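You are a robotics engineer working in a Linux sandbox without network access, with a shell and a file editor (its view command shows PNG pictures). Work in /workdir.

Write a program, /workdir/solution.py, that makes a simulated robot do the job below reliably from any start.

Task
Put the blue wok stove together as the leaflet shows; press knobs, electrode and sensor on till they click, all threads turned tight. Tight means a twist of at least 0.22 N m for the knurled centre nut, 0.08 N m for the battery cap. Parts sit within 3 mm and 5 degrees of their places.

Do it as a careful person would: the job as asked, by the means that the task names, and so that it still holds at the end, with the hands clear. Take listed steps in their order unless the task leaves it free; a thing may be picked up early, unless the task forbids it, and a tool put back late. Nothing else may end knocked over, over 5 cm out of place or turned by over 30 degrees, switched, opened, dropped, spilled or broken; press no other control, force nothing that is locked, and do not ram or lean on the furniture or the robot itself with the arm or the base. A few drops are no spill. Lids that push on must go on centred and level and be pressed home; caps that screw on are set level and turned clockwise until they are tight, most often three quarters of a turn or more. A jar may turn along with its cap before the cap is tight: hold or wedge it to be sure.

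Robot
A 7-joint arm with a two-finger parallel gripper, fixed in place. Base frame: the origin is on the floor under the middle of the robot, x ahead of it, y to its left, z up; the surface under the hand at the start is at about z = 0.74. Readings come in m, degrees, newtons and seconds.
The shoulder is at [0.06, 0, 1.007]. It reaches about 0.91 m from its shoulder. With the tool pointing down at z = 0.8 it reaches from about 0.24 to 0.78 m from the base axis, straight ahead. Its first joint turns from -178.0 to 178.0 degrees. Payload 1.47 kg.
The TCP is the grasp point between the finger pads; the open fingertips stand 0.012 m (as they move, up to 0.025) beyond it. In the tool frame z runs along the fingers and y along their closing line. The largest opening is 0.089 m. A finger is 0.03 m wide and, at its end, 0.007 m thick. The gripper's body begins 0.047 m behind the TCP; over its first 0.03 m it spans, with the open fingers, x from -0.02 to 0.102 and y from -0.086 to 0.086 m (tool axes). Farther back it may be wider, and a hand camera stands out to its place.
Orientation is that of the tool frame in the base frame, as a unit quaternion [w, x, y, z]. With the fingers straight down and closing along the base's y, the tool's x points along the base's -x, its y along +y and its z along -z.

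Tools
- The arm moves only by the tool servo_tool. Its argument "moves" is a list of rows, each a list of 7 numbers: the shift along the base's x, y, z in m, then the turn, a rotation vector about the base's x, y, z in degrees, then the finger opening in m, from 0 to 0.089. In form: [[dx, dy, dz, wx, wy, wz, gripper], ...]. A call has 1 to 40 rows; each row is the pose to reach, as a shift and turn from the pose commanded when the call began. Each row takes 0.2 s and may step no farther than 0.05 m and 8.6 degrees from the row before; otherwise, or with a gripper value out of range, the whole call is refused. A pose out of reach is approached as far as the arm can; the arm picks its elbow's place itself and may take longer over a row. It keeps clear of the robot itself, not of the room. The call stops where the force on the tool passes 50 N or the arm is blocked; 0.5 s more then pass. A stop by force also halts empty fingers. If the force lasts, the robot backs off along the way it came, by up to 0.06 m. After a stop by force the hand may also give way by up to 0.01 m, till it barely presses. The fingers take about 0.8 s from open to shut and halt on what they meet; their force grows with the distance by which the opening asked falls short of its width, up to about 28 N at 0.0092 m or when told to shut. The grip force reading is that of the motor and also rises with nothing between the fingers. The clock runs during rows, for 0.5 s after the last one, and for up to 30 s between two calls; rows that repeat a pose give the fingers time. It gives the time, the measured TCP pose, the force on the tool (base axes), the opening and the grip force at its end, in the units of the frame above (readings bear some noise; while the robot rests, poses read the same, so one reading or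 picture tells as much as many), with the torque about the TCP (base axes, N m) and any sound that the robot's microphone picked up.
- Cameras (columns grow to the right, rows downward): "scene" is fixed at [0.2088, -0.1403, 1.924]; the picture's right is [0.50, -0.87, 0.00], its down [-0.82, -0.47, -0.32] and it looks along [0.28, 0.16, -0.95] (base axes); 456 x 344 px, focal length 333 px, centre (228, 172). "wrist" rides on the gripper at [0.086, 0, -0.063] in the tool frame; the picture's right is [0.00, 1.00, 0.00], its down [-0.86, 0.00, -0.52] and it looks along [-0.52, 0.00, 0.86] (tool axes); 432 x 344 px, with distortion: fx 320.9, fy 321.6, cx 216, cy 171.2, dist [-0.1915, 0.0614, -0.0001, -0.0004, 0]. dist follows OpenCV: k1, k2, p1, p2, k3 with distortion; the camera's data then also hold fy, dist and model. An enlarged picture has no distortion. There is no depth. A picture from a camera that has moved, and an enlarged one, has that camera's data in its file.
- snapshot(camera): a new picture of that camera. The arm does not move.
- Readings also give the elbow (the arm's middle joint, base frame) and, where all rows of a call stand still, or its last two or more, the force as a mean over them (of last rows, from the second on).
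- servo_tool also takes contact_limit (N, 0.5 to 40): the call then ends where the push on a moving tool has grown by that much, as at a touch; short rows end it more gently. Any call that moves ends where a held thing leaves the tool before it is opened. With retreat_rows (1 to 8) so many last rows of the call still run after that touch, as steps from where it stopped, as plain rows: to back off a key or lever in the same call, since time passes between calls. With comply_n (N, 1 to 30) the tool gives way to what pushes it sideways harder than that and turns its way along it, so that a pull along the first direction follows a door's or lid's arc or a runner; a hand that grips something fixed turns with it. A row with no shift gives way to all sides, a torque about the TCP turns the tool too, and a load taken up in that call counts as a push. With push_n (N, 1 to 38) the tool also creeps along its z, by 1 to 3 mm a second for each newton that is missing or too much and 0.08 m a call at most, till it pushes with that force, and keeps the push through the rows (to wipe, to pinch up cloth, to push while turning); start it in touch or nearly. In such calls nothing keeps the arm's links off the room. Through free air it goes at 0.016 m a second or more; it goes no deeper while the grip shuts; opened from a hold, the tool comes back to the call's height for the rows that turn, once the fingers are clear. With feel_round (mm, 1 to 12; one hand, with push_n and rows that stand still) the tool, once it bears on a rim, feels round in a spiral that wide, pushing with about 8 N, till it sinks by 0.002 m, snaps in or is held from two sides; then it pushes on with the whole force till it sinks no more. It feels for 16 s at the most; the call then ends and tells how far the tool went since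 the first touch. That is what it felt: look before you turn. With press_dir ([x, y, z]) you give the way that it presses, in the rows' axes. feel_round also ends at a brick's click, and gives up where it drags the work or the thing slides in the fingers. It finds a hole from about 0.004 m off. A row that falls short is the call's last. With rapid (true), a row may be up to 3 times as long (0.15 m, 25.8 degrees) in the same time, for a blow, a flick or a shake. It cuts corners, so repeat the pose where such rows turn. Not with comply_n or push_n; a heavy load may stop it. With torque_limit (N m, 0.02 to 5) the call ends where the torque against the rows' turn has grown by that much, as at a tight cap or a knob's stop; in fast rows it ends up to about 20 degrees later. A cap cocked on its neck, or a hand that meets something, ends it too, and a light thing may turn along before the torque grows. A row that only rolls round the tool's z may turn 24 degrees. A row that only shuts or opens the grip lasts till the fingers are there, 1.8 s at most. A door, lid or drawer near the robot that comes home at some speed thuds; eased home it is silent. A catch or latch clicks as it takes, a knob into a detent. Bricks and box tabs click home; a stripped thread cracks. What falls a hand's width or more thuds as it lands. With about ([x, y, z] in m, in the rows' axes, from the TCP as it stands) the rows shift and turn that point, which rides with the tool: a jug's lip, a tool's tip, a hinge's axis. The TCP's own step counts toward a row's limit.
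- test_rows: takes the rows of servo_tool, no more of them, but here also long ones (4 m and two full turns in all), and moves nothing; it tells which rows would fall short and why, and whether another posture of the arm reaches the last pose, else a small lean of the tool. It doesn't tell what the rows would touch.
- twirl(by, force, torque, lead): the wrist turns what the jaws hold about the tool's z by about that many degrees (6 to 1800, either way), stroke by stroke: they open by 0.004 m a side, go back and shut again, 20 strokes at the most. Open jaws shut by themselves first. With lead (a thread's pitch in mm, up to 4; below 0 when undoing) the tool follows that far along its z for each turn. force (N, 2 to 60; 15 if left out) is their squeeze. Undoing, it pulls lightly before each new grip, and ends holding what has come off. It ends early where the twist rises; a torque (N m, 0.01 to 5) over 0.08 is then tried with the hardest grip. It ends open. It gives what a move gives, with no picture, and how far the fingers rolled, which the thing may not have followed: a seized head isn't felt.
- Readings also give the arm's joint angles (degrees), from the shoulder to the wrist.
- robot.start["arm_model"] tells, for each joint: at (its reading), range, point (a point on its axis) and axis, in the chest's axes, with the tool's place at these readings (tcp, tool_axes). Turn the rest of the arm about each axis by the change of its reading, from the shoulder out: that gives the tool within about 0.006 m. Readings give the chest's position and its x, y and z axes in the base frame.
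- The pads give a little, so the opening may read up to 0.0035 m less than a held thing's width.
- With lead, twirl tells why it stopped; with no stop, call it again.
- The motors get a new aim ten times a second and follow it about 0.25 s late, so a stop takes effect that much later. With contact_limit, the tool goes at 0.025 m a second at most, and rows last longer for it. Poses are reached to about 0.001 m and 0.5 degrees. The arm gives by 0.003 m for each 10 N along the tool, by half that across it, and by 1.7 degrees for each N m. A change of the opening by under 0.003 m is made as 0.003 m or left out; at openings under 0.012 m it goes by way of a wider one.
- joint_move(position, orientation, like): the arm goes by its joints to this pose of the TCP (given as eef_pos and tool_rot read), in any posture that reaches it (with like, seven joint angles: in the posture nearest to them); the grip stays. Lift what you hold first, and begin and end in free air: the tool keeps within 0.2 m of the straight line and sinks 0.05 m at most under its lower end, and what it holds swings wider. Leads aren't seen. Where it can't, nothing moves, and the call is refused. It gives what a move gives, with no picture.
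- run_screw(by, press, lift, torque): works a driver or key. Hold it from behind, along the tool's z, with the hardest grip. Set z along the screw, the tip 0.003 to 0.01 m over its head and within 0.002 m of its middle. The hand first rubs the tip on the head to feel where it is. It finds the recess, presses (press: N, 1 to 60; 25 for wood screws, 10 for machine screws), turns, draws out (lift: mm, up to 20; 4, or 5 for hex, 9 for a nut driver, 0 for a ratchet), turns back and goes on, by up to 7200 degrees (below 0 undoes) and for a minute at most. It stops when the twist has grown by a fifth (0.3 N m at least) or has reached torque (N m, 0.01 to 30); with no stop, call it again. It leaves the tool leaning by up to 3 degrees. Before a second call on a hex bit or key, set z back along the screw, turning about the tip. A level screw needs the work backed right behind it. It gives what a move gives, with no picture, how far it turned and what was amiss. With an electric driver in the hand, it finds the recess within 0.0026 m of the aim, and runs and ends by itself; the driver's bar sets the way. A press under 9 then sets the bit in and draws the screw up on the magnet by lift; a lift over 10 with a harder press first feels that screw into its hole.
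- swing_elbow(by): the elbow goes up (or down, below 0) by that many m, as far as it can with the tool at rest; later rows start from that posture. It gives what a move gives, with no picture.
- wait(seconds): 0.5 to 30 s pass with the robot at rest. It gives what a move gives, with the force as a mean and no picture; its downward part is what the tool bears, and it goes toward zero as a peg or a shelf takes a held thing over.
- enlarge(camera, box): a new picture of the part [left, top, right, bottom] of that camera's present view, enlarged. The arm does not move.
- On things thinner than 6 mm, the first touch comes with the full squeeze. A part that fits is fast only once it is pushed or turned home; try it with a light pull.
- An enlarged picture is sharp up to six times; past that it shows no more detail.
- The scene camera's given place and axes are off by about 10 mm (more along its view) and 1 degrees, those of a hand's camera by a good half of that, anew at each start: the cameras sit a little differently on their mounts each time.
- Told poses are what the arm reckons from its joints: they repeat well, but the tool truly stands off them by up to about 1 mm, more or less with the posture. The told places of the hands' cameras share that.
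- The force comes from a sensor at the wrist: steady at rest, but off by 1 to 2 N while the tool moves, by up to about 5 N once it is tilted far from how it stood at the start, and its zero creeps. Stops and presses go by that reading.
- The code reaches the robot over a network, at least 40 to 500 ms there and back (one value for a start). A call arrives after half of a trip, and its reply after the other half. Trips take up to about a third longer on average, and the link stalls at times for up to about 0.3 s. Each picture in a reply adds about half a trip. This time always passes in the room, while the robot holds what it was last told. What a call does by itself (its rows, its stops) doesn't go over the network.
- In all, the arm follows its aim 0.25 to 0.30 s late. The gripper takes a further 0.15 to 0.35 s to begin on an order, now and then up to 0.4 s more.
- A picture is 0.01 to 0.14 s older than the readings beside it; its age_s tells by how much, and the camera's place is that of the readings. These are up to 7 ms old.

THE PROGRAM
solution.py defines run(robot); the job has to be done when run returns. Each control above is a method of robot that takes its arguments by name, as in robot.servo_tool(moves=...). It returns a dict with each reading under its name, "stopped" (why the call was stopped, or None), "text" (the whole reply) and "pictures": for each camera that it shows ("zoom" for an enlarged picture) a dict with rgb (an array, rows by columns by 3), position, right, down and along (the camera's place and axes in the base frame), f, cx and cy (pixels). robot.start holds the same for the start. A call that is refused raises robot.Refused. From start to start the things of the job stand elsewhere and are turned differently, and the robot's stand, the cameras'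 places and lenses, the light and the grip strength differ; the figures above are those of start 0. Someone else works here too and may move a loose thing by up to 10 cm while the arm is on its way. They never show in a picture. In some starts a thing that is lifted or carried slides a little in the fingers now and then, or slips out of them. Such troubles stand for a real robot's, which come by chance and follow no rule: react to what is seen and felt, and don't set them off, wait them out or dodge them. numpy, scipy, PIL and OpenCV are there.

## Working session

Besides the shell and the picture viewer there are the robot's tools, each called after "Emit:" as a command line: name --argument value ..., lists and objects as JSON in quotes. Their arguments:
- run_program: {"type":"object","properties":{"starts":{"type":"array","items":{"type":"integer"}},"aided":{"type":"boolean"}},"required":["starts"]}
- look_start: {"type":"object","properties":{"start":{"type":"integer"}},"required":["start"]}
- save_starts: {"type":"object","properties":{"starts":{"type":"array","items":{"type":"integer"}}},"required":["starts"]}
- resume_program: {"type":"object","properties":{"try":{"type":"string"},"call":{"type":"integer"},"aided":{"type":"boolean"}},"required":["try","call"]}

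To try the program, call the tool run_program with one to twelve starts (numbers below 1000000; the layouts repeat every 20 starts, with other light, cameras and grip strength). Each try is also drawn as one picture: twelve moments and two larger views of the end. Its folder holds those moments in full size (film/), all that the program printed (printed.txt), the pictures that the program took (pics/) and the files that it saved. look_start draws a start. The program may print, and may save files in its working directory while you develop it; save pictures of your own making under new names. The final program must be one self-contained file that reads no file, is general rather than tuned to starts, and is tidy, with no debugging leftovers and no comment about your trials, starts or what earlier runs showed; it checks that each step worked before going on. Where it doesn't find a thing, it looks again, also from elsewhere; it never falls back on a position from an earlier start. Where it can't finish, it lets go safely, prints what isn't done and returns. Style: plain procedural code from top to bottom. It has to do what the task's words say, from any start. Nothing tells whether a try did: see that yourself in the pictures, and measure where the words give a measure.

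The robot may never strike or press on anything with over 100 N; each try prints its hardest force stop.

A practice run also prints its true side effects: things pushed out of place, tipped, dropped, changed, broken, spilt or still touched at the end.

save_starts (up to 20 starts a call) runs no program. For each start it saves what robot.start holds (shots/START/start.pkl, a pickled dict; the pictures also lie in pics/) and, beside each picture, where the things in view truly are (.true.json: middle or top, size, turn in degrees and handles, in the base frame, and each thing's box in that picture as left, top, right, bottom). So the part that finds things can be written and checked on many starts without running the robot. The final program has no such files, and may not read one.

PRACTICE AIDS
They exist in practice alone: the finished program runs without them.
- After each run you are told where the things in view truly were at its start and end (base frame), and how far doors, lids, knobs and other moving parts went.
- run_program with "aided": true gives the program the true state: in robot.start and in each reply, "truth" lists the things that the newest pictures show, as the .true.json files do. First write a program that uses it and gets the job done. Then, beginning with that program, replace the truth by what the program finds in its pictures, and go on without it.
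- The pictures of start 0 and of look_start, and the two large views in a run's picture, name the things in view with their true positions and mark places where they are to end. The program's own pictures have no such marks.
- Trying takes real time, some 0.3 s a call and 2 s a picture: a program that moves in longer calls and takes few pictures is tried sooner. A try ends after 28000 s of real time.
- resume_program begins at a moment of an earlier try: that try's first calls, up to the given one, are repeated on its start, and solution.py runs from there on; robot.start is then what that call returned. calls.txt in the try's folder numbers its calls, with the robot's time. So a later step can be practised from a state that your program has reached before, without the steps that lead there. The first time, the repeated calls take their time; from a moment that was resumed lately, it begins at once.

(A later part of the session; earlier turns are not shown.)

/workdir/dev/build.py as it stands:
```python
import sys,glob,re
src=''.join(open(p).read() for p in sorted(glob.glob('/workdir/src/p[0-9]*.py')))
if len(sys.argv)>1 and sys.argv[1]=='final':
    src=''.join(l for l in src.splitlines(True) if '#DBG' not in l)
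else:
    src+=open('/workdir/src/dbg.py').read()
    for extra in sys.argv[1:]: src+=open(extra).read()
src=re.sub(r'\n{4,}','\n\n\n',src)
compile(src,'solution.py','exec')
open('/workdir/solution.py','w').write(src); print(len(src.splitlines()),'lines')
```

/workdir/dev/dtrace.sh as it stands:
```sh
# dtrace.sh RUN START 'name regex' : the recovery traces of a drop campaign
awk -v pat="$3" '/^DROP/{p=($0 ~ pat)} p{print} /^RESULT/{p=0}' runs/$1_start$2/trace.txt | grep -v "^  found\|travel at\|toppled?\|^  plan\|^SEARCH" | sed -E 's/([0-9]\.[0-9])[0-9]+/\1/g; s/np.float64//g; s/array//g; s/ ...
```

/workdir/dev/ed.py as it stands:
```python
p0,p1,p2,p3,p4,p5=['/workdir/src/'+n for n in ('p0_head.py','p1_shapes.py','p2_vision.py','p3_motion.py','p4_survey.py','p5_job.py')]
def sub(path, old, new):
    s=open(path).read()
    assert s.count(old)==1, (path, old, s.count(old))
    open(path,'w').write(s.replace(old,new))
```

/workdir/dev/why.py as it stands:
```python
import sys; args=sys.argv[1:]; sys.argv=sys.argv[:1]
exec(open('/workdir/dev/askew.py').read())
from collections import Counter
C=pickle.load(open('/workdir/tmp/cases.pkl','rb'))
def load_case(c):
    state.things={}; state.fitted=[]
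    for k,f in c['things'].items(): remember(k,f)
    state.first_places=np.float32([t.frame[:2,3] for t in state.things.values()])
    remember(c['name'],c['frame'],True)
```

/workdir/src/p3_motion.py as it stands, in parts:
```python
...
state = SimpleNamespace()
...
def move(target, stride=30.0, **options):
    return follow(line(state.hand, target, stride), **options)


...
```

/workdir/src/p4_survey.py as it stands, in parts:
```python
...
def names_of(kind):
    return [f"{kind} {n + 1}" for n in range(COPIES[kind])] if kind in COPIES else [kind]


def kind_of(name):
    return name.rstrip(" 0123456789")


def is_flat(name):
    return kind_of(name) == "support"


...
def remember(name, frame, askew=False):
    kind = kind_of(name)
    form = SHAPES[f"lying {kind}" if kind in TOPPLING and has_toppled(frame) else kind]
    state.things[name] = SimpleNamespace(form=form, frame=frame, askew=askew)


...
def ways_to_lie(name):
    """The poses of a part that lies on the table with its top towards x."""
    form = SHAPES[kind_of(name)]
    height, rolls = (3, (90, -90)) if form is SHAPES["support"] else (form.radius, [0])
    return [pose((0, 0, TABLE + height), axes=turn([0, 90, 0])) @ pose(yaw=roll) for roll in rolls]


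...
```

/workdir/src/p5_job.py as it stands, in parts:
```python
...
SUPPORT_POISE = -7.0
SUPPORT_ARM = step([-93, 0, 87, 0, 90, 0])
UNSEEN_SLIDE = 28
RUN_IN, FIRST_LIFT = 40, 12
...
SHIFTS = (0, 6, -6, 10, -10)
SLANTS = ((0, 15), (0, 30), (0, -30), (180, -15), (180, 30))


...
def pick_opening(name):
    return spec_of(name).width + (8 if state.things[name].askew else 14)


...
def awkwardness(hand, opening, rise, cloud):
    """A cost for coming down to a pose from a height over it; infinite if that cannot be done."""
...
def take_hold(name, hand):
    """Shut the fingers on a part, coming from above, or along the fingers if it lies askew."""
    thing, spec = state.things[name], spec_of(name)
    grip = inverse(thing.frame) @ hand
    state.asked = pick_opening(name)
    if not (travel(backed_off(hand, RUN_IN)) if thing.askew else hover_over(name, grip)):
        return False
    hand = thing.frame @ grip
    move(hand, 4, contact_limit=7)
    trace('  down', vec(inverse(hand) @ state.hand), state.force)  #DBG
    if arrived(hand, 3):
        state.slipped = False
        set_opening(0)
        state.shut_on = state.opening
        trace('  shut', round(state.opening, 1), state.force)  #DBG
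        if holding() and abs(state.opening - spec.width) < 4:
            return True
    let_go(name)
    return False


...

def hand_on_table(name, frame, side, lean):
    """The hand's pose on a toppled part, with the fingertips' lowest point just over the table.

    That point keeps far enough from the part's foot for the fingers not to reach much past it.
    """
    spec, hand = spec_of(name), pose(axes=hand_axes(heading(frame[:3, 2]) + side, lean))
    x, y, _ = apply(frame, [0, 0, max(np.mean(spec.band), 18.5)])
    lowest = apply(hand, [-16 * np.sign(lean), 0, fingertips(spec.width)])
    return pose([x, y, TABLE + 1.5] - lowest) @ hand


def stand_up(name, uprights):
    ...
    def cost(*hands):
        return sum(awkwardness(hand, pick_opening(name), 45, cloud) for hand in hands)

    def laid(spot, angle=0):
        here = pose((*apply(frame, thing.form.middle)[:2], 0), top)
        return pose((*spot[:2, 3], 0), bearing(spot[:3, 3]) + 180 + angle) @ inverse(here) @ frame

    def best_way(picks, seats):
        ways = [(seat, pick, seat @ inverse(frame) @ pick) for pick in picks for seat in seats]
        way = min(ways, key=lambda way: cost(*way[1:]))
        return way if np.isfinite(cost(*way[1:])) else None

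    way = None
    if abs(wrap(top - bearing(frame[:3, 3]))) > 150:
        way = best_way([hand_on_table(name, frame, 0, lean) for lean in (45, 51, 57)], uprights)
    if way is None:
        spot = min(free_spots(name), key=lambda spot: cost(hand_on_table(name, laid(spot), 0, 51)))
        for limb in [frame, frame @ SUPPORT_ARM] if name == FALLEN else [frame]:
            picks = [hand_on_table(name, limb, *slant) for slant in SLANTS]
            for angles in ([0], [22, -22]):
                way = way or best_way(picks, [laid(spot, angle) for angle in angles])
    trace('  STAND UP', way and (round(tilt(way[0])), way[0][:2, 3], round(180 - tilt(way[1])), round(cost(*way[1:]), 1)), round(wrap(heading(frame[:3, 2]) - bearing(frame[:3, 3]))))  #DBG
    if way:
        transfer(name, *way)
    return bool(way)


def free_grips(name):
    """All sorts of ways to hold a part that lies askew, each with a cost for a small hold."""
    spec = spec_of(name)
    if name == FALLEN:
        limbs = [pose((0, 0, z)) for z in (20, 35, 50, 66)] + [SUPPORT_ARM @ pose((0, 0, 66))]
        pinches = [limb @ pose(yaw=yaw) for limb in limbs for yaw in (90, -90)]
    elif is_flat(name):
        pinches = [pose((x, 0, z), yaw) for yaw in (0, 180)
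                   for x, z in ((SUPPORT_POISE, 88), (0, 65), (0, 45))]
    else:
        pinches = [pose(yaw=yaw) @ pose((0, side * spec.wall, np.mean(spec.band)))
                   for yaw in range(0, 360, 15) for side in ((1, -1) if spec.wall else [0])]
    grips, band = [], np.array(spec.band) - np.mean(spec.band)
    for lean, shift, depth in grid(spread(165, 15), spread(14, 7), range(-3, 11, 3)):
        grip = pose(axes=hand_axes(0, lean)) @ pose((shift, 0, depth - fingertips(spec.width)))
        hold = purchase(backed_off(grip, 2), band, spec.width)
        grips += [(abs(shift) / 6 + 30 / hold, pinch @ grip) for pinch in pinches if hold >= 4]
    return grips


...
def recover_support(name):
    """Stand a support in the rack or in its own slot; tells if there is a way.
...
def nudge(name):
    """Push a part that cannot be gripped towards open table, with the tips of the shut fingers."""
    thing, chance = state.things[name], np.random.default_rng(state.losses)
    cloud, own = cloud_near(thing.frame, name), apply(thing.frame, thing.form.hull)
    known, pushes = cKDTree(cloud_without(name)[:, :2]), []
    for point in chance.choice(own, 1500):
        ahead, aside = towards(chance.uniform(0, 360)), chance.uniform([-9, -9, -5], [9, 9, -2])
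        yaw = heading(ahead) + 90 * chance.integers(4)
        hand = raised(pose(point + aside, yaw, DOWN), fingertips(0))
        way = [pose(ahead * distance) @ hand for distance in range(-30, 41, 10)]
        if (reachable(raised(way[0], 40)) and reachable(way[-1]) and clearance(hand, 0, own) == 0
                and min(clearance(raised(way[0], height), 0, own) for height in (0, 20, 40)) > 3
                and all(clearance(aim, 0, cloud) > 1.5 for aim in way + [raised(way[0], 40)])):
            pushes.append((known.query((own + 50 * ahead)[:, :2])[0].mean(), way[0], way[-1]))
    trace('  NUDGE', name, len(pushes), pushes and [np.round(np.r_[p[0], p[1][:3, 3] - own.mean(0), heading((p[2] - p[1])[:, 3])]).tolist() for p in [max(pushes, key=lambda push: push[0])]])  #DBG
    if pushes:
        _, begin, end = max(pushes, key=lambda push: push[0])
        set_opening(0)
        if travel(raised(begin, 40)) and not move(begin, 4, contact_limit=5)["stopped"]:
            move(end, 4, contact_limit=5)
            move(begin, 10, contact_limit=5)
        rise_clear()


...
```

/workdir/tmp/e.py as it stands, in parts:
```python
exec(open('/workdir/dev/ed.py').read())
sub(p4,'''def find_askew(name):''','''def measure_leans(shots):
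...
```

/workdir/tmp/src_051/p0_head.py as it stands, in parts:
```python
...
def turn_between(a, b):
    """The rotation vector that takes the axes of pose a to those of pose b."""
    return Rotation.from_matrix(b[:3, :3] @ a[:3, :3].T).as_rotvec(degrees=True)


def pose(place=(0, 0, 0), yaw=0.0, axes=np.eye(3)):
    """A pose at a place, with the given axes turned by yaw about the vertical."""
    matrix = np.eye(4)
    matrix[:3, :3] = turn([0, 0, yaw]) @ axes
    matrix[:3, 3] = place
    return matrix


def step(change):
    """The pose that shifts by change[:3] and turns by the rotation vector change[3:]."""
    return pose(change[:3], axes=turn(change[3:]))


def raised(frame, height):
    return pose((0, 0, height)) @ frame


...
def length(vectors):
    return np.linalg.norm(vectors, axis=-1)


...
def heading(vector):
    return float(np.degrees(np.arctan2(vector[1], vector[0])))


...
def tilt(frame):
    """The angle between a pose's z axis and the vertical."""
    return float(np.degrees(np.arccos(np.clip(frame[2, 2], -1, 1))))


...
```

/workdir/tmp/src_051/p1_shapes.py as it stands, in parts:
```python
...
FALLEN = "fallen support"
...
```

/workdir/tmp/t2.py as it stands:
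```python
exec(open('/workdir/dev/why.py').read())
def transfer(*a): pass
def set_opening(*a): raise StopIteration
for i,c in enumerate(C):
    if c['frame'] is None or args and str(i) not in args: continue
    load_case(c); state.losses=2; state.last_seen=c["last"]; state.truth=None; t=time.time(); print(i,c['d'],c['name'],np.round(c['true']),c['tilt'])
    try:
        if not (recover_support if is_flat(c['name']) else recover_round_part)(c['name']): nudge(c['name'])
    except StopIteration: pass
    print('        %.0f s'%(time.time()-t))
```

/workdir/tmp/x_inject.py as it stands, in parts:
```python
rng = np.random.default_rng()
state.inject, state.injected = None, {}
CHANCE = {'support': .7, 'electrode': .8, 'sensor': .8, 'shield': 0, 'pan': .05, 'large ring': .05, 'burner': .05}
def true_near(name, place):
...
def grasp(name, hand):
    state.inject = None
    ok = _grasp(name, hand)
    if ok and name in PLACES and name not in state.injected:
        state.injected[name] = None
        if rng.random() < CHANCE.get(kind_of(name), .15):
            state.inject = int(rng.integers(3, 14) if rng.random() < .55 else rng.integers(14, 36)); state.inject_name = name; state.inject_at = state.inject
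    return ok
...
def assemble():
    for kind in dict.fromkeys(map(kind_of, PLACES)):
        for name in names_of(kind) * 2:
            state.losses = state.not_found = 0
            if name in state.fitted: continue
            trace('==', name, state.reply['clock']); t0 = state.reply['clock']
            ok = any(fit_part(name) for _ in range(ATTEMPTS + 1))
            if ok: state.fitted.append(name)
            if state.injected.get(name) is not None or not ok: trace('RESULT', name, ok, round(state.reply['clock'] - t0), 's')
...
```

```bash
cd /workdir && python3 - <<'E'
exec(open('/workdir/dev/ed.py').read())
sub(p5, '''SLANTS = ((0, 15), (0, 30), (0, -30), (180, -15), (180, 30))
''','''SLANTS = (15, 30, -30, 42, -42, 54, -54)

# A fallen support is held high on its leg, or else where one of these takes that place to.
LIMBS = [pose(), pose((0, 0, -20)), step([-93, 0, 87, 0, 90, 0]), pose((0, 0, -45))]
''')
sub(p5, '''SUPPORT_ARM = step([-93, 0, 87, 0, 90, 0])
''','')
sub(p5, '''        limbs = [pose((0, 0, z)) for z in (20, 35, 50, 66)] + [SUPPORT_ARM @ pose((0, 0, 66))]
        pinches = [limb @ pose(yaw=yaw) for limb in limbs for yaw in (90, -90)]
''','''        pinches = [limb @ pose((0, 0, np.mean(spec.band)), yaw)
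                   for limb in LIMBS for yaw in (90, -90)]
''')
sub(p5, '''        for limb in [frame, frame @ SUPPORT_ARM] if name == FALLEN else [frame]:
            picks = [hand_on_table(name, limb, *slant) for slant in SLANTS]
''','''        for limb in LIMBS[:None if name == FALLEN else 1]:
            picks = [hand_on_table(name, frame @ limb, lean) @ pose(yaw=roll)
                     for lean in SLANTS for roll in (0, 180)]
''')
sub(p5, '''def hand_on_table(name, frame, side, lean):''','''def hand_on_table(name, frame, lean):''')
sub(p5, '''heading(frame[:3, 2]) + side, lean))''','''heading(frame[:3, 2]), lean))''')
sub(p5, '''hand_on_table(name, frame, 0, lean) for lean in (45, 51, 57)''','''hand_on_table(name, frame, lean) for lean in (45, 51, 57)''')
sub(p5, '''hand_on_table(name, laid(spot), 0, 51)''','''hand_on_table(name, laid(spot), 51)''')
sub(p5, '''        return sum(awkwardness(hand, pick_opening(name), 45, cloud) for hand in hands)
''','''        return sum(awkwardness(hand, pick_opening(name), 45, cloud) + (180 - tilt(hand)) / 10
                   for hand in hands)
''')
sub(p5, '''    """Shut the fingers on a part, coming from above, or along the fingers if it lies askew."""
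''','''    """Shut the fingers on a part, coming from above, or along the fingers if it lies askew.

    A fallen support is so thin that the fingertips go right down to the table for it.
    """
''')
sub(p5, '''    hand = thing.frame @ grip
    move(hand, 4, contact_limit=7)
''','''    hand = raised(thing.frame @ grip, -2.5 if name == FALLEN and not thing.askew else 0)
    move(hand, 4, contact_limit=7)
''')
sub(p5, '''            pushes.append((known.query((own + 50 * ahead)[:, :2])[0].mean(), way[0], way[-1]))
''','''            room = known.query((own + 50 * ahead)[:, :2])[0].mean()
            miss = abs(np.cross(ahead, hand[:3, 3] - own.mean(0))[2])
            pushes.append((room - miss / 2, way[0], way[-1]))
''')
E
timeout 550 python3 tmp/t7.py support 6 | tail -2; timeout 550 python3 tmp/t7.py sensor 5 | tail -22;  timeout 550 python3 tmp/t2.py 38 40 41 48 2>&1 | grep -v LOST | cut -c1-200
```

```text
[((15, 45), 38), (('X',), 20), ((30, 45), 20), ((45,), 15), ((42, 45), 7), ((15, 57), 6), ((30, 57), 4), ((0, 15, 45), 3), ((42, 57), 3), ((54, 57), 1), ((57,), 1), ((51,), 1), ((54, 45), 1)]
20 120
(3, 'sensor', 575, 136, ['X'])
(4, 'sensor', 318, 141, ['X'])
(7, 'sensor', 404, 140, ['X'])
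(8, 'sensor', 576, 100, ['X'])
(9, 'sensor', 638, -30, ['X'])
(11, 'sensor', 360, -64, ['X'])
(14, 'sensor', 326, -134, ['X'])
(15, 'sensor', 487, -38, ['X'])
(18, 'sensor', 299, 56, ['X'])
(19, 'sensor', 472, 110, ['X'])
[((15, 57), 32), ((15, 51), 22), ((30, 57), 10), (('X',), 10), ((30, 51), 7), ((57,), 4), ((0, 57), 3), ((45,), 2), ((0, 51), 1), ((51,), 1), ((0, 30, 57), 1), ((0, 45), 1), ((15, 45), 1), ((42, 51), 1)]
10 100
38 052_start2 support 4 [ 651. -432.  743.] 90
  WAY OUT support 4 0 inf False
  WAY OUT fallen support 0 inf False
  NUDGE support 4 0 []
        1 s
40 052_start4 electrode [ 218. -333.  747.] 90
  WAY OUT electrode 0 inf False
  NUDGE electrode 42 [[13.0, -9.0, 26.0, 19.0, -111.0]]
        2 s
41 052_start4 electrode [ 220. -346.  746.] 90
  WAY OUT electrode 0 inf False
  NUDGE electrode 48 [[21.0, -7.0, 25.0, 23.0, -124.0]]
        2 s
48 052_start6 support 4 [ 282. -733.  743.] 90
  WAY OUT support 4 0 inf False
  WAY OUT fallen support 0 inf False
  NUDGE support 4 0 []
        1 s
```

```bash
cd /workdir && cat > tmp/t4.py <<'E'
exec(open('/workdir/dev/why.py').read())
def transfer(*a): pass
for i in (38,48):
    c=C[i]; load_case(c); state.losses=2; state.last_seen=c['last']; th=state.things[c['name']]; f=th.frame
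    rest=min(ways_to_lie(c['name']),key=lambda r: length(turn_between(pose(yaw=heading(f[:3,2]))@r,f)))
    remember(c['name'],pose((*f[:2,3],0),heading(f[:3,2]))@rest)
    recover_support(c['name'])
E
python3 tmp/t4.py | grep -v LOST; bash dev/dtrace.sh 052 3 'electrode' 150 | head -40;  bash dev/dtrace.sh 052 7 'battery cap' 150 | head -40
```

```text
  STAND UP None 100
  WAY OUT fallen support 0 inf False
  STAND UP (90, array([ 401.23, -622.83]), 30, 9.4) 91
DROP electrode 30 hand 551. 106. 208. 0.0
 INTERRUPTED  0.4 -0.2 -74.9 -0.1 0. 0.0 0.0
 LOST electrode 551.1 99.6 901.3 623., 243., 7., 90
 STAND UP None -32
 WAY OUT electrode 0 inf False
 LOST electrode 596.8 248.6 746.5  624., 246., 7., 90
 ASKEW electrode 7 623.8, 245.4, 746.5, 90 0.4 0.4, 0.4, 0.4, 0.3, 0.3, 0.3
 WAY OUT electrode 0 inf False
 NUDGE electrode 121 74.0, 32.0, 18.0, 23.0, -148.0
 LOST electrode 596.0 249.0 746.8  604., 195., 7., 90
 STAND UP 90, 473.4, 270.3, 15, 5.5 -39
 hover  0. -0.5 0.  0.6 TRUE -0.0 0.3 0.5  tilt 90 z -2, 15
 down -0.1 0.2 0.0 -0.2 0.0 -0.1 -0.1 0.1 0.4
 shut 12.7 0.1 0.4 0.7
 held 0. 0.2 0.2
 LOST electrode 473.4 270.3 746.5  451., 254., 7., 90
 STAND UP 0, 551.3, 99.6, 51, 3.7 180
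 hover  0. -0.1 -0.  0.6 TRUE -0.1 0.2 0.5  tilt 90 z -1, 14
 down  0.1 -0.5 -0.0 -0.1 -0.0 0.1 0. 0.6 0.1
 shut 12.7  0.2 0.8 -0.1
 held  0. -0.5 0.2
 lowered 0. 0. 0. 0.0 0.1 0.1 0. 0.5 0.9
RESULT electrode False 209 s
DROP battery cap 22 hand  358. -139. 225. 0.0
 INTERRUPTED -36.5 78.3 -74.5 0.0 -0.1 31.4 0.0
 LOST battery cap  358.1 -138.2 926.   373., -357., 14., 90
 STAND UP 90, 433.6, 280.2, 30, 3.4 -133
 hover  0. -0.1 -0.  0.5 TRUE -2. 0.7 -0.8 tilt 90 z -6, 34
 down -0.6 0.0 -0.1 0.0 0.0 -0.4  1.1 -1. 0.3
 shut 28.5  1.1 -0.9 0.4
 held 0. 0.0 0.2
 LOST battery cap 433.6 280.2 754.8 423., 273., 14., 89
 STAND UP 0, 420., 270., 51, 2.5 -179
 hover  0. -0.3 -0.  0.6 TRUE -0.0 0.5 -0.8 tilt 89 z -6, 34
 down -0.0 -0.4 -0.1 -0.2 0.3 -0.1  -1.8 1.9 -0.9
 shut 28.5 -2.1 1.9 -1. 
 held  0. -0.2 0.5
 LOST battery cap 420. 270. 743.5 422., 271., 17., 0
 hover -0.0 0.4 0.  0.5 TRUE 0.7 0.4 0.  tilt 0 z 0, 34
 down -0.4 -0.4 0.8 0.1 -0.0 -0.3  0.4 -0.1 -0.2
 shut 28.5  0.5 -0.1 0. 
 held 0.4 0.6 0.4
 stove -0.2 0.3 -0.0 0.7 3.1
 slide -0.1 -0.0 0.1 -0.1 -0.0 -0.  0.4 0.4 TRUE 0.7 0.2 0.1  tilt 0 z 113, 147
 lowered 0. 0. 0.  0.4 -0.2 0.4  0.9 -0.2 0.1
 started -0.6 110 0. 3.8 2.9 None
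 fast after 0.0 1. 2.6 0.6
 screwed 685 2 3.8
 stove -0.0 0.1 -0.0 0.6 3.1
 ended  0.3 0.3 -0.  1.0 0.4 TRUE -0.1 0.3 0.  tilt 0 z 64, 98
RESULT battery cap True 259 s
```

```bash
cd /workdir && python3 - <<'E'
s=open('tmp/x_inject.py').read()
s=s.replace("CHANCE = {'support': .7, 'electrode': .8, 'sensor': .8, 'shield': 0, 'pan': .05, 'large ring': .05, 'burner': .05}","CHANCE = {'support': .9, 'electrode': .6, 'sensor': .6, 'shield': .1, 'pan': .1, 'large ring': .1, 'burner': .1, 'collar': .6, 'nut': .5}")
s=s.replace("CHANCE.get(kind_of(name), .15)","CHANCE.get(kind_of(name), .25)")
s=s.replace("int(rng.integers(3, 14) if rng.random() < .55 else rng.integers(14, 36))","int(rng.integers(7 if is_flat(name) else 5, 13))")
s=s.replace("names_of(kind) * 2","names_of(kind) * 3").replace("ATTEMPTS + 1","ATTEMPTS")
open('tmp/x_inject.py','w').write(s)
E
python3 dev/build.py final && python3 dev/lint.py 100; python3 dev/build.py tmp/x_inject.py
```

```text
2355 lines
undefined set()
state never read set() never set set()
2532 lines
```

Emit:
run_program --starts '[8,9,10,11,12,13,14,15]' --aided true

```text
start 8: the program ran to its end; ended at 1703 s after 789 calls; force stops 0; side effects: none; picture: runs/053_start8/film.png
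truly, at the start (base frame, m): wok stove body middle [0.399, -0.286, 0.792], turned -135.0 degrees; drip pan middle [0.507, -0.081, 0.749], turned -139.0 degrees; air collar middle [0.489, 0.051, 0.749], turned 135.0 degrees; burner body middle [0.307, -0.49, 0.754], turned -143.0 degrees; large flame ring middle [0.616, 0.126, 0.753], turned -93.0 degrees; small flame ring middle [0.573, -0.22, 0.75], turned -132.0 degrees; burner cap middle [0.324, -0.714, 0.748], turned 167.0 degrees; wind shield middle [0.77, -0.128, 0.77], turned 31.0 degrees; igniter battery middle [0.14, -0.351, 0.765], turned -67.0 degrees; pan support middle [0.2, -0.546, 0.803], turned -38.0 degrees; pan support middle [0.178, -0.574, 0.803], turned -38.0 degrees; pan support middle [0.156, -0.602, 0.803], turned -38.0 degrees; pan support middle [0.134, -0.631, 0.803], turned -38.0 degrees; knurled centre nut middle [0.022, -0.671, 0.75], turned -115.0 degrees; spark electrode middle [0.053, -0.43, 0.776], turned -98.0 degrees; flame sensor middle [0.046, -0.479, 0.776], turned -98.0 degrees
truly, at the end (base frame, m): wok stove body middle [0.399, -0.285, 0.792], turned -135.0 degrees; drip pan middle [0.417, -0.303, 0.795], turned -160.0 degrees; burner body middle [0.418, -0.304, 0.821], turned -118.0 degrees; large flame ring middle [0.417, -0.303, 0.832], turned -128.0 degrees; small flame ring middle [0.417, -0.303, 0.833], turned -122.0 degrees; burner cap middle [0.417, -0.304, 0.857], turned -163.0 degrees; wind shield middle [0.416, -0.304, 0.81], turned -9.0 degrees; pan support middle [0.514, -0.303, 0.831], turned 0.0 degrees; pan support middle [0.418, -0.4, 0.831], turned -90.0 degrees; pan support middle [0.417, -0.207, 0.831], turned 90.0 degrees; pan support middle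 [0.321, -0.304, 0.831], turned -180.0 degrees; spark electrode middle [0.472, -0.249, 0.82], turned 40.0 degrees; flame sensor middle [0.362, -0.359, 0.82], turned -154.0 degrees; battery cap middle [0.247, -0.255, 0.821], turned 46.0 degrees; valve knob middle [0.368, -0.134, 0.797], turned 114.0 degrees; valve knob middle [0.328, -0.174, 0.797], turned -54.0 degrees
The stove is put together.

start 9: the program ran to its end; ended at 1561 s after 892 calls; force stops 0; side effects: none; picture: runs/053_start9/film.png
truly, at the start (base frame, m): wok stove body middle [0.525, 0.074, 0.792], turned -89.0 degrees; drip pan middle [0.415, 0.311, 0.749], turned -82.0 degrees; air collar middle [0.66, 0.241, 0.749], turned 76.0 degrees; burner body middle [0.662, -0.135, 0.754], turned -2.0 degrees; large flame ring middle [0.434, 0.479, 0.753], turned 108.0 degrees; small flame ring middle [0.574, 0.249, 0.75], turned 109.0 degrees; burner cap middle [0.496, -0.171, 0.748], turned 51.0 degrees; wind shield middle [0.673, 0.454, 0.77], turned -19.0 degrees; igniter battery middle [0.373, -0.1, 0.765], turned -117.0 degrees; pan support middle [0.663, -0.282, 0.803], turned 11.0 degrees; pan support middle [0.67, -0.317, 0.803], turned 11.0 degrees; pan support middle [0.677, -0.353, 0.803], turned 11.0 degrees; pan support middle [0.684, -0.388, 0.803], turned 11.0 degrees; knurled centre nut middle [0.398, -0.403, 0.75], turned -66.0 degrees; spark electrode middle [0.552, -0.264, 0.776], turned -88.0 degrees; flame sensor middle [0.554, -0.313, 0.776], turned -88.0 degrees
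truly, at the end (base frame, m): wok stove body middle [0.525, 0.074, 0.792], turned -89.0 degrees; drip pan middle [0.551, 0.075, 0.795], turned -108.0 degrees; burner body middle [0.552, 0.075, 0.821], turned 24.0 degrees; large flame ring middle [0.552, 0.074, 0.832], turned 4.0 degrees; small flame ring middle [0.551, 0.075, 0.833], turned 44.0 degrees; burner cap middle [0.552, 0.075, 0.857], turned 82.0 degrees; wind shield middle [0.552, 0.074, 0.81], turned -34.0 degrees; pan support middle [0.619, 0.143, 0.831], turned 46.0 degrees; pan support middle [0.62, 0.006, 0.831], turned -44.0 degrees; pan support middle [0.482, 0.142, 0.831], turned 135.0 degrees; pan support middle [0.484, 0.006, 0.831], turned -135.0 degrees; spark electrode middle [0.55, 0.153, 0.82], turned 41.0 degrees; flame sensor middle [0.552, -0.003, 0.82], turned 26.0 degrees; battery cap middle [0.397, -0.013, 0.821], turned 171.0 degrees; valve knob middle [0.396, 0.102, 0.797], turned -55.0 degrees; valve knob middle [0.396, 0.046, 0.797], turned -63.0 degrees
The stove is put together.

start 10: the program ran to its end; ended at 1387 s after 736 calls; force stops 0; side effects: none; picture: runs/053_start10/film.png
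truly, at the start (base frame, m): wok stove body middle [0.478, 0.135, 0.792], turned -91.0 degrees; drip pan middle [0.425, 0.374, 0.749], turned -112.0 degrees; air collar middle [0.342, 0.494, 0.749], turned 2.0 degrees; burner body middle [0.536, -0.076, 0.754], turned -92.0 degrees; large flame ring middle [0.387, 0.635, 0.753], turned -86.0 degrees; small flame ring middle [0.606, 0.317, 0.75], turned -42.0 degrees; burner cap middle [0.399, -0.031, 0.748], turned 17.0 degrees; wind shield middle [0.718, 0.52, 0.77], turned -136.0 degrees; pan support middle [0.693, -0.202, 0.803], turned -22.0 degrees; pan support middle [0.679, -0.235, 0.803], turned -22.0 degrees; pan support middle [0.665, -0.268, 0.803], turned -22.0 degrees; pan support middle [0.652, -0.302, 0.803], turned -22.0 degrees; knurled centre nut middle [0.418, -0.287, 0.75], turned -164.0 degrees; battery cap middle [0.296, -0.053, 0.757], turned 115.0 degrees; valve knob middle [0.428, -0.12, 0.751], turned 160.0 degrees; valve knob middle [0.385, -0.191, 0.751], turned -167.0 degrees
truly, at the end (base frame, m): wok stove body middle [0.478, 0.135, 0.792], turned -91.0 degrees; drip pan middle [0.504, 0.134, 0.795], turned -138.0 degrees; burner body middle [0.505, 0.134, 0.821], turned -57.0 degrees; large flame ring middle [0.504, 0.134, 0.832], turned -62.0 degrees; small flame ring middle [0.506, 0.134, 0.833], turned -89.0 degrees; burner cap middle [0.505, 0.134, 0.857], turned 96.0 degrees; wind shield middle [0.506, 0.135, 0.81], turned -97.0 degrees; pan support middle [0.435, 0.067, 0.831], turned -136.0 degrees; pan support middle [0.571, 0.064, 0.831], turned -46.0 degrees; pan support middle [0.574, 0.201, 0.831], turned 44.0 degrees; pan support middle [0.437, 0.204, 0.831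], turned 134.0 degrees; spark electrode middle [0.506, 0.212, 0.82], turned 11.0 degrees; flame sensor middle [0.503, 0.056, 0.82], turned 9.0 degrees; battery cap middle [0.348, 0.051, 0.821], turned 177.0 degrees; valve knob middle [0.351, 0.222, 0.797], turned -126.0 degrees; valve knob middle [0.35, 0.166, 0.797], turned 172.0 degrees
The stove is put together.

start 11: the program ran to its end; ended at 1741 s after 757 calls; force stops 0; side effects: none; picture: runs/053_start11/film.png
truly, at the start (base frame, m): wok stove body middle [0.434, -0.321, 0.792], turned -135.0 degrees; drip pan middle [0.527, -0.113, 0.749], turned -140.0 degrees; air collar middle [0.413, -0.082, 0.749], turned 131.0 degrees; burner body middle [0.399, -0.714, 0.754], turned -40.0 degrees; large flame ring middle [0.654, 0.116, 0.753], turned 38.0 degrees; small flame ring middle [0.613, -0.213, 0.75], turned -140.0 degrees; burner cap middle [0.256, -0.381, 0.748], turned -104.0 degrees; wind shield middle [0.787, -0.15, 0.77], turned -132.0 degrees; pan support middle [0.258, -0.612, 0.803], turned -45.0 degrees; pan support middle [0.232, -0.638, 0.803], turned -45.0 degrees; pan support middle [0.207, -0.663, 0.803], turned -45.0 degrees; pan support middle [0.181, -0.689, 0.803], turned -45.0 degrees; knurled centre nut middle [0.127, -0.756, 0.75], turned 39.0 degrees; battery cap middle [0.176, -0.495, 0.757], turned 81.0 degrees; valve knob middle [0.356, -0.554, 0.751], turned -140.0 degrees; valve knob middle [0.282, -0.536, 0.751], turned 107.0 degrees
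truly, at the end (base frame, m): wok stove body middle [0.434, -0.321, 0.792], turned -135.0 degrees; drip pan middle [0.453, -0.339, 0.795], turned -155.0 degrees; burner body middle [0.453, -0.34, 0.821], turned -18.0 degrees; large flame ring middle [0.453, -0.339, 0.832], turned 54.0 degrees; small flame ring middle [0.452, -0.34, 0.833], turned 150.0 degrees; burner cap middle [0.453, -0.34, 0.857], turned -39.0 degrees; wind shield middle [0.453, -0.34, 0.81], turned -158.0 degrees; pan support middle [0.549, -0.34, 0.831], turned 0.0 degrees; pan support middle [0.453, -0.436, 0.831], turned -90.0 degrees; pan support middle [0.452, -0.242, 0.831], turned 90.0 degrees; pan support middle [0.356, -0.339, 0.831], turned -180.0 degrees; spark electrode middle [0.508, -0.284, 0.82], turned 15.0 degrees; flame sensor middle [0.398, -0.394, 0.82], turned -170.0 degrees; battery cap middle [0.282, -0.29, 0.821], turned 158.0 degrees; valve knob middle [0.364, -0.209, 0.797], turned -175.0 degrees; valve knob middle [0.403, -0.169, 0.797], turned -173.0 degrees
The stove is put together.

start 12: the program ran to its end; ended at 1578 s after 889 calls; force stops 0; side effects: none; picture: runs/053_start12/film.png
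truly, at the start (base frame, m): wok stove body middle [0.508, 0.027, 0.792], turned -89.0 degrees; drip pan middle [0.363, 0.259, 0.749], turned -87.0 degrees; air collar middle [0.54, 0.225, 0.749], turned 48.0 degrees; burner body middle [0.558, -0.182, 0.754], turned -87.0 degrees; large flame ring middle [0.39, 0.473, 0.753], turned 147.0 degrees; small flame ring middle [0.627, 0.22, 0.75], turned -74.0 degrees; burner cap middle [0.47, -0.322, 0.748], turned -100.0 degrees; wind shield middle [0.697, 0.439, 0.77], turned 46.0 degrees; igniter battery middle [0.427, -0.134, 0.765], turned 163.0 degrees; pan support middle [0.619, -0.301, 0.803], turned -8.0 degrees; pan support middle [0.614, -0.337, 0.803], turned -8.0 degrees; pan support middle [0.609, -0.373, 0.803], turned -8.0 degrees; pan support middle [0.604, -0.408, 0.803], turned -8.0 degrees; knurled centre nut middle [0.423, -0.181, 0.75], turned -116.0 degrees; spark electrode middle [0.383, -0.28, 0.776], turned -92.0 degrees; battery cap middle [0.353, -0.452, 0.757], turned 154.0 degrees
truly, at the end (base frame, m): wok stove body middle [0.508, 0.027, 0.792], turned -89.0 degrees; drip pan middle [0.534, 0.026, 0.795], turned -109.0 degrees; burner body middle [0.534, 0.027, 0.821], turned -66.0 degrees; large flame ring middle [0.534, 0.026, 0.832], turned 150.0 degrees; small flame ring middle [0.534, 0.028, 0.833], turned 177.0 degrees; burner cap middle [0.534, 0.028, 0.857], turned -33.0 degrees; wind shield middle [0.534, 0.027, 0.81], turned 48.0 degrees; pan support middle [0.601, 0.097, 0.831], turned 46.0 degrees; pan support middle [0.605, -0.039, 0.831], turned -44.0 degrees; pan support middle [0.464, 0.094, 0.831], turned 136.0 degrees; pan support middle [0.468, -0.043, 0.831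], turned -134.0 degrees; spark electrode middle [0.533, 0.105, 0.82], turned 44.0 degrees; flame sensor middle [0.536, -0.051, 0.82], turned -134.0 degrees; battery cap middle [0.382, -0.062, 0.821], turned -102.0 degrees; valve knob middle [0.377, 0.109, 0.797], turned -3.0 degrees; valve knob middle [0.379, 0.053, 0.797], turned 46.0 degrees
The stove is put together.

start 13: the program ran to its end; ended at 2430 s after 1643 calls; force stops 0; side effects: ws outer on the floor; picture: runs/053_start13/film.png
truly, at the start (base frame, m): wok stove body middle [0.5, 0.043, 0.792], turned -92.0 degrees; drip pan middle [0.401, 0.283, 0.749], turned -97.0 degrees; air collar middle [0.507, 0.259, 0.749], turned -89.0 degrees; burner body middle [0.565, -0.172, 0.754], turned -6.0 degrees; large flame ring middle [0.353, 0.445, 0.753], turned -81.0 degrees; small flame ring middle [0.602, 0.25, 0.75], turned -48.0 degrees; burner cap middle [0.409, -0.158, 0.748], turned 75.0 degrees; wind shield middle [0.674, 0.466, 0.77], turned -29.0 degrees; pan support middle [0.706, -0.295, 0.803], turned -31.0 degrees; pan support middle [0.687, -0.326, 0.803], turned -31.0 degrees; pan support middle [0.669, -0.357, 0.803], turned -31.0 degrees; pan support middle [0.65, -0.388, 0.803], turned -31.0 degrees; knurled centre nut middle [0.278, -0.013, 0.75], turned -73.0 degrees; spark electrode middle [0.409, -0.246, 0.776], turned -88.0 degrees; flame sensor middle [0.411, -0.296, 0.776], turned -88.0 degrees; battery cap middle [0.334, -0.307, 0.757], turned 87.0 degrees
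truly, at the end (base frame, m): wok stove body middle [0.5, 0.042, 0.792], turned -92.0 degrees; drip pan middle [0.527, 0.041, 0.795], turned -126.0 degrees; burner body middle [0.526, 0.041, 0.821], turned 25.0 degrees; small flame ring middle [0.526, 0.041, 0.833], turned -72.0 degrees; burner cap middle [0.527, 0.041, 0.857], turned 108.0 degrees; wind shield middle [0.526, 0.041, 0.81], turned -45.0 degrees; pan support middle [0.455, -0.024, 0.831], turned -137.0 degrees; pan support middle [0.46, 0.112, 0.831], turned 133.0 degrees; pan support middle [0.597, 0.107, 0.831], turned 43.0 degrees; pan support middle [0.593, -0.03, 0.831], turned -47.0 degrees; spark electrode middle [0.529, 0.119, 0.82], turned 71.0 degrees; flame sensor middle [0.524, -0.036, 0.82], turned 48.0 degrees; battery cap middle [0.368, -0.039, 0.821], turned 82.0 degrees; valve knob middle [0.374, 0.132, 0.797], turned -81.0 degrees; valve knob middle [0.372, 0.076, 0.797], turned -5.0 degrees; valve knob middle [0.37, 0.02, 0.797], turned 50.0 degrees
Not done: large ring

start 14: the program ran to its end; ended at 1604 s after 906 calls; force stops 0; side effects: none; picture: runs/053_start14/film.png
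truly, at the start (base frame, m): wok stove body middle [0.484, 0.23, 0.792], turned -90.0 degrees; drip pan middle [0.357, 0.447, 0.749], turned -84.0 degrees; air collar middle [0.693, 0.309, 0.749], turned -2.0 degrees; burner body middle [0.546, 0.016, 0.754], turned -105.0 degrees; large flame ring middle [0.379, 0.605, 0.753], turned 177.0 degrees; small flame ring middle [0.493, 0.465, 0.75], turned -82.0 degrees; burner cap middle [0.388, 0.037, 0.748], turned -168.0 degrees; wind shield middle [0.693, 0.61, 0.77], turned 174.0 degrees; igniter battery middle [0.688, 0.117, 0.765], turned 48.0 degrees; pan support middle [0.67, -0.109, 0.803], turned 7.0 degrees; pan support middle [0.674, -0.145, 0.803], turned 7.0 degrees; pan support middle [0.678, -0.18, 0.803], turned 7.0 degrees; pan support middle [0.682, -0.216, 0.803], turned 7.0 degrees; knurled centre nut middle [0.689, 0.182, 0.75], turned -16.0 degrees; spark electrode middle [0.412, -0.045, 0.776], turned -82.0 degrees; flame sensor middle [0.419, -0.094, 0.776], turned -82.0 degrees
truly, at the end (base frame, m): wok stove body middle [0.484, 0.23, 0.792], turned -90.0 degrees; drip pan middle [0.509, 0.229, 0.795], turned -114.0 degrees; burner body middle [0.51, 0.231, 0.821], turned -82.0 degrees; large flame ring middle [0.511, 0.23, 0.832], turned 98.0 degrees; small flame ring middle [0.51, 0.23, 0.833], turned -138.0 degrees; burner cap middle [0.51, 0.231, 0.857], turned -139.0 degrees; wind shield middle [0.511, 0.231, 0.81], turned 137.0 degrees; pan support middle [0.579, 0.298, 0.831], turned 45.0 degrees; pan support middle [0.578, 0.161, 0.831], turned -45.0 degrees; pan support middle [0.441, 0.298, 0.831], turned 135.0 degrees; pan support middle [0.441, 0.162, 0.831], turned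 -135.0 degrees; spark electrode middle [0.51, 0.308, 0.82], turned 9.0 degrees; flame sensor middle [0.51, 0.152, 0.82], turned 21.0 degrees; battery cap middle [0.355, 0.144, 0.821], turned 38.0 degrees; valve knob middle [0.355, 0.315, 0.797], turned 87.0 degrees; valve knob middle [0.355, 0.259, 0.797], turned -22.0 degrees
The stove is put together.

start 15: the program ran to its end; ended at 3277 s after 2419 calls; force stops 0; side effects: none; picture: runs/053_start15/film.png
truly, at the start (base frame, m): wok stove body middle [0.464, 0.017, 0.792], turned -88.0 degrees; drip pan middle [0.412, 0.305, 0.749], turned -107.0 degrees; air collar middle [0.526, 0.257, 0.749], turned -4.0 degrees; burner body middle [0.544, -0.191, 0.754], turned -91.0 degrees; large flame ring middle [0.361, 0.502, 0.753], turned -37.0 degrees; small flame ring middle [0.596, 0.198, 0.75], turned 79.0 degrees; burner cap middle [0.36, -0.161, 0.748], turned -154.0 degrees; wind shield middle [0.674, 0.425, 0.77], turned -10.0 degrees; igniter battery middle [0.482, -0.404, 0.765], turned -133.0 degrees; pan support middle [0.637, -0.289, 0.803], turned 6.0 degrees; pan support middle [0.641, -0.324, 0.803], turned 6.0 degrees; pan support middle [0.645, -0.36, 0.803], turned 6.0 degrees; pan support middle [0.649, -0.396, 0.803], turned 6.0 degrees; knurled centre nut middle [0.541, -0.478, 0.75], turned -39.0 degrees; battery cap middle [0.311, -0.319, 0.757], turned -28.0 degrees; valve knob middle [0.505, -0.309, 0.751], turned 25.0 degrees
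truly, at the end (base frame, m): wok stove body middle [0.464, 0.017, 0.792], turned -88.0 degrees; drip pan middle [0.49, 0.017, 0.795], turned -130.0 degrees; burner body middle [0.491, 0.018, 0.821], turned -65.0 degrees; large flame ring middle [0.49, 0.018, 0.832], turned -164.0 degrees; small flame ring middle [0.49, 0.018, 0.833], turned 51.0 degrees; burner cap middle [0.489, 0.018, 0.857], turned -86.0 degrees; wind shield middle [0.49, 0.018, 0.81], turned -34.0 degrees; pan support middle [0.556, 0.088, 0.831], turned 47.0 degrees; pan support middle [0.561, -0.049, 0.831], turned -43.0 degrees; pan support middle [0.42, 0.083, 0.831], turned 137.0 degrees; pan support middle [0.425, -0.053, 0.831], turned -133.0 degrees; spark electrode middle [0.488, 0.096, 0.82], turned 46.0 degrees; flame sensor middle [0.493, -0.06, 0.82], turned -108.0 degrees; battery cap middle [0.338, -0.073, 0.821], turned 57.0 degrees; valve knob middle [0.333, 0.097, 0.797], turned 113.0 degrees; valve knob middle [0.439, -0.49, 0.751], turned -164.0 degrees
Not done: knob 2
```

```bash
cd /workdir; for s in 8 9 10 11 12 13 14 15; do echo "#### $s"; grep -h "^DROP\|^RESULT\|Traceback" runs/053_start$s/trace.txt | cut -c1-150 | awk '/^DROP/{d=$0; sub(/hand.*/,"",d); next} {print d, $0; d=""}'; done; python3 - <<'E'
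import glob,re
for f in sorted(glob.glob('/workdir/runs/053*/replies.txt')):
    L=open(f).read().split('\n')
    for i,l in enumerate(L):
        if 'left the tool' in l: print(f.split('/')[3], l[:110])
        if 'set_opening<take_hold<grasp' in l and i+1<len(L) and 'comes_free<transfer' in L[i+1]:
            m=re.search(r'\[\s*(\S+)\s+(\S+)\s+([^\]\s]+)\s*\] (\S+) (\[.*?\]) (\[.*?\]) (\S+)',l)
            if abs(float(m[7])-19)<2.5:
                ops=[]
                for k in L[i+1:i+7]:
                    if 'let_go' in k or 'find_again' in k: break
                    ops.append(re.search(r'\] (\S+) ?[^\]]*$',k)[1])
                print(f.split('/')[3],l.split()[0],'z',m[3],'fz',m[5],m[7],' '.join(ops), 'LOST' if '0.0' in ops else '')
E
```

```text
#### 8
DROP collar 10  RESULT collar True 78 s
DROP nut 9  RESULT nut True 347 s
DROP burner cap 8  RESULT burner cap True 70 s
DROP sensor 7  RESULT sensor True 75 s
DROP support 1 8  RESULT support 1 True 84 s
DROP support 2 8  RESULT support 2 True 87 s
DROP support 3 12  RESULT support 3 True 92 s
DROP support 4 8  RESULT support 4 True 92 s
DROP knob 1 11  RESULT knob 1 True 87 s
DROP knob 3 7  RESULT knob 3 True 89 s
#### 9
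DROP electrode 6  RESULT electrode True 62 s
DROP support 1 9  RESULT support 1 True 71 s
DROP support 2 8  RESULT support 2 True 113 s
DROP support 3 7  RESULT support 3 True 74 s
DROP support 4 12  RESULT support 4 True 186 s
DROP knob 1 7  RESULT knob 1 True 123 s
DROP knob 2 5  RESULT knob 2 True 69 s
#### 10
DROP collar 12  RESULT collar True 66 s
DROP electrode 5  RESULT electrode True 64 s
DROP support 1 7  RESULT support 1 True 78 s
DROP support 2 8  RESULT support 2 True 80 s
DROP support 3 12  RESULT support 3 True 82 s
DROP support 4 8  RESULT support 4 True 77 s
DROP knob 3 7  RESULT knob 3 True 75 s
#### 11
DROP collar 8  RESULT collar True 81 s
DROP electrode 9  RESULT electrode True 84 s
DROP shield 12  RESULT shield True 76 s
DROP support 1 10  RESULT support 1 True 124 s
DROP support 2 8  RESULT support 2 True 89 s
DROP support 3 11  RESULT support 3 True 98 s
DROP support 4 7  RESULT support 4 True 96 s
#### 12
DROP nut 12  RESULT nut True 304 s
DROP small ring 9  RESULT small ring True 146 s
DROP support 2 7  RESULT support 2 True 73 s
DROP support 3 9  RESULT support 3 True 78 s
DROP support 4 12  RESULT support 4 True 223 s
DROP knob 1 8  RESULT knob 1 True 70 s
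DROP knob 3 8  RESULT knob 3 True 74 s
#### 13
DROP burner 11  RESULT burner True 52 s
DROP large ring 11  RESULT large ring False 122 s
 RESULT large ring False 110 s
 RESULT large ring False 109 s
DROP electrode 11  RESULT electrode False 123 s
 RESULT electrode True 69 s
DROP sensor 5  RESULT sensor True 61 s
DROP shield 9  RESULT shield True 83 s
DROP support 1 10  RESULT support 1 True 73 s
DROP support 2 7  RESULT support 2 True 95 s
DROP support 3 9  RESULT support 3 True 96 s
DROP support 4 10  RESULT support 4 False 123 s
 RESULT support 4 False 184 s
 RESULT support 4 True 81 s
DROP battery 10  RESULT battery True 138 s
DROP battery cap 12  RESULT battery cap False 136 s
 RESULT battery cap True 167 s
#### 14
DROP collar 7  RESULT collar True 72 s
DROP nut 11  RESULT nut True 307 s
DROP electrode 10  RESULT electrode True 122 s
DROP support 1 9  RESULT support 1 True 74 s
DROP support 2 9  RESULT support 2 True 71 s
DROP support 4 10  RESULT support 4 True 173 s
DROP battery 8  RESULT battery True 134 s
#### 15
DROP large ring 7  RESULT large ring True 58 s
DROP burner cap 10  RESULT burner cap True 54 s
DROP electrode 8  RESULT electrode True 61 s
DROP sensor 6  RESULT sensor True 60 s
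DROP support 1 10  RESULT support 1 True 74 s
DROP support 2 7  RESULT support 2 True 69 s
DROP support 3 7  RESULT support 3 True 235 s
DROP support 4 12  RESULT support 4 True 192 s
DROP knob 2 12  RESULT knob 2 False 484 s
 RESULT knob 2 False 610 s
 RESULT knob 2 False 599 s
053_start11 985.8 comes_free<fit_part [ 254.9 -613.5  141.6] -225 [0.0, 0.2, -0.8] [-0.02, 0.0, 0.0] 0.0 stopped in row 7:
053_start13 1153.7 travel<carry<put_on_stove [650.1 366.1 197.2] -195 [-0.1, 0.1, 0.0] [-0.01, -0.02, 0.0] 0.0 stopped in 
053_start13 1708.0 z 45.9 fz [-0.1, 0.1, -0.1] 20.1 20.1 20.1 20.1 20.1 20.1 20.1 
053_start13 1765.9 z 27.3 fz [-0.6, 2.1, 4.1] 20.1 0.0 LOST
053_start13 1768.1 comes_free<transfer [367.6 299.3  60.3] -139 [0.7, 1.2, 0.6] [-0.17, 0.1, -0.05] 0.0 stopped in row 7: 
053_start13 1800.5 z 27.5 fz [-0.7, 2.1, 4.0] 20.1 20.1 20.1 20.1 20.1 20.1 20.1 
053_start14 768.6 travel<carry<put_on_stove [595.8 613.3 180.5] -100 [0.5, 0.6, 0.1] [-0.09, 0.07, 0.03] 0.0 stopped in ro
053_start9 87.0 comes_free<fit_part [367.2 352.2  56.8] -130 [-0.2, -0.1, 0.2] [0.01, -0.02, 0.0] 0.0 stopped in row 6: t
053_start9 1060.3 z 28.7 fz [0.8, -1.0, 3.1] 20.0 20.0 20.0 20.0 20.0 20.0 20.0 
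```

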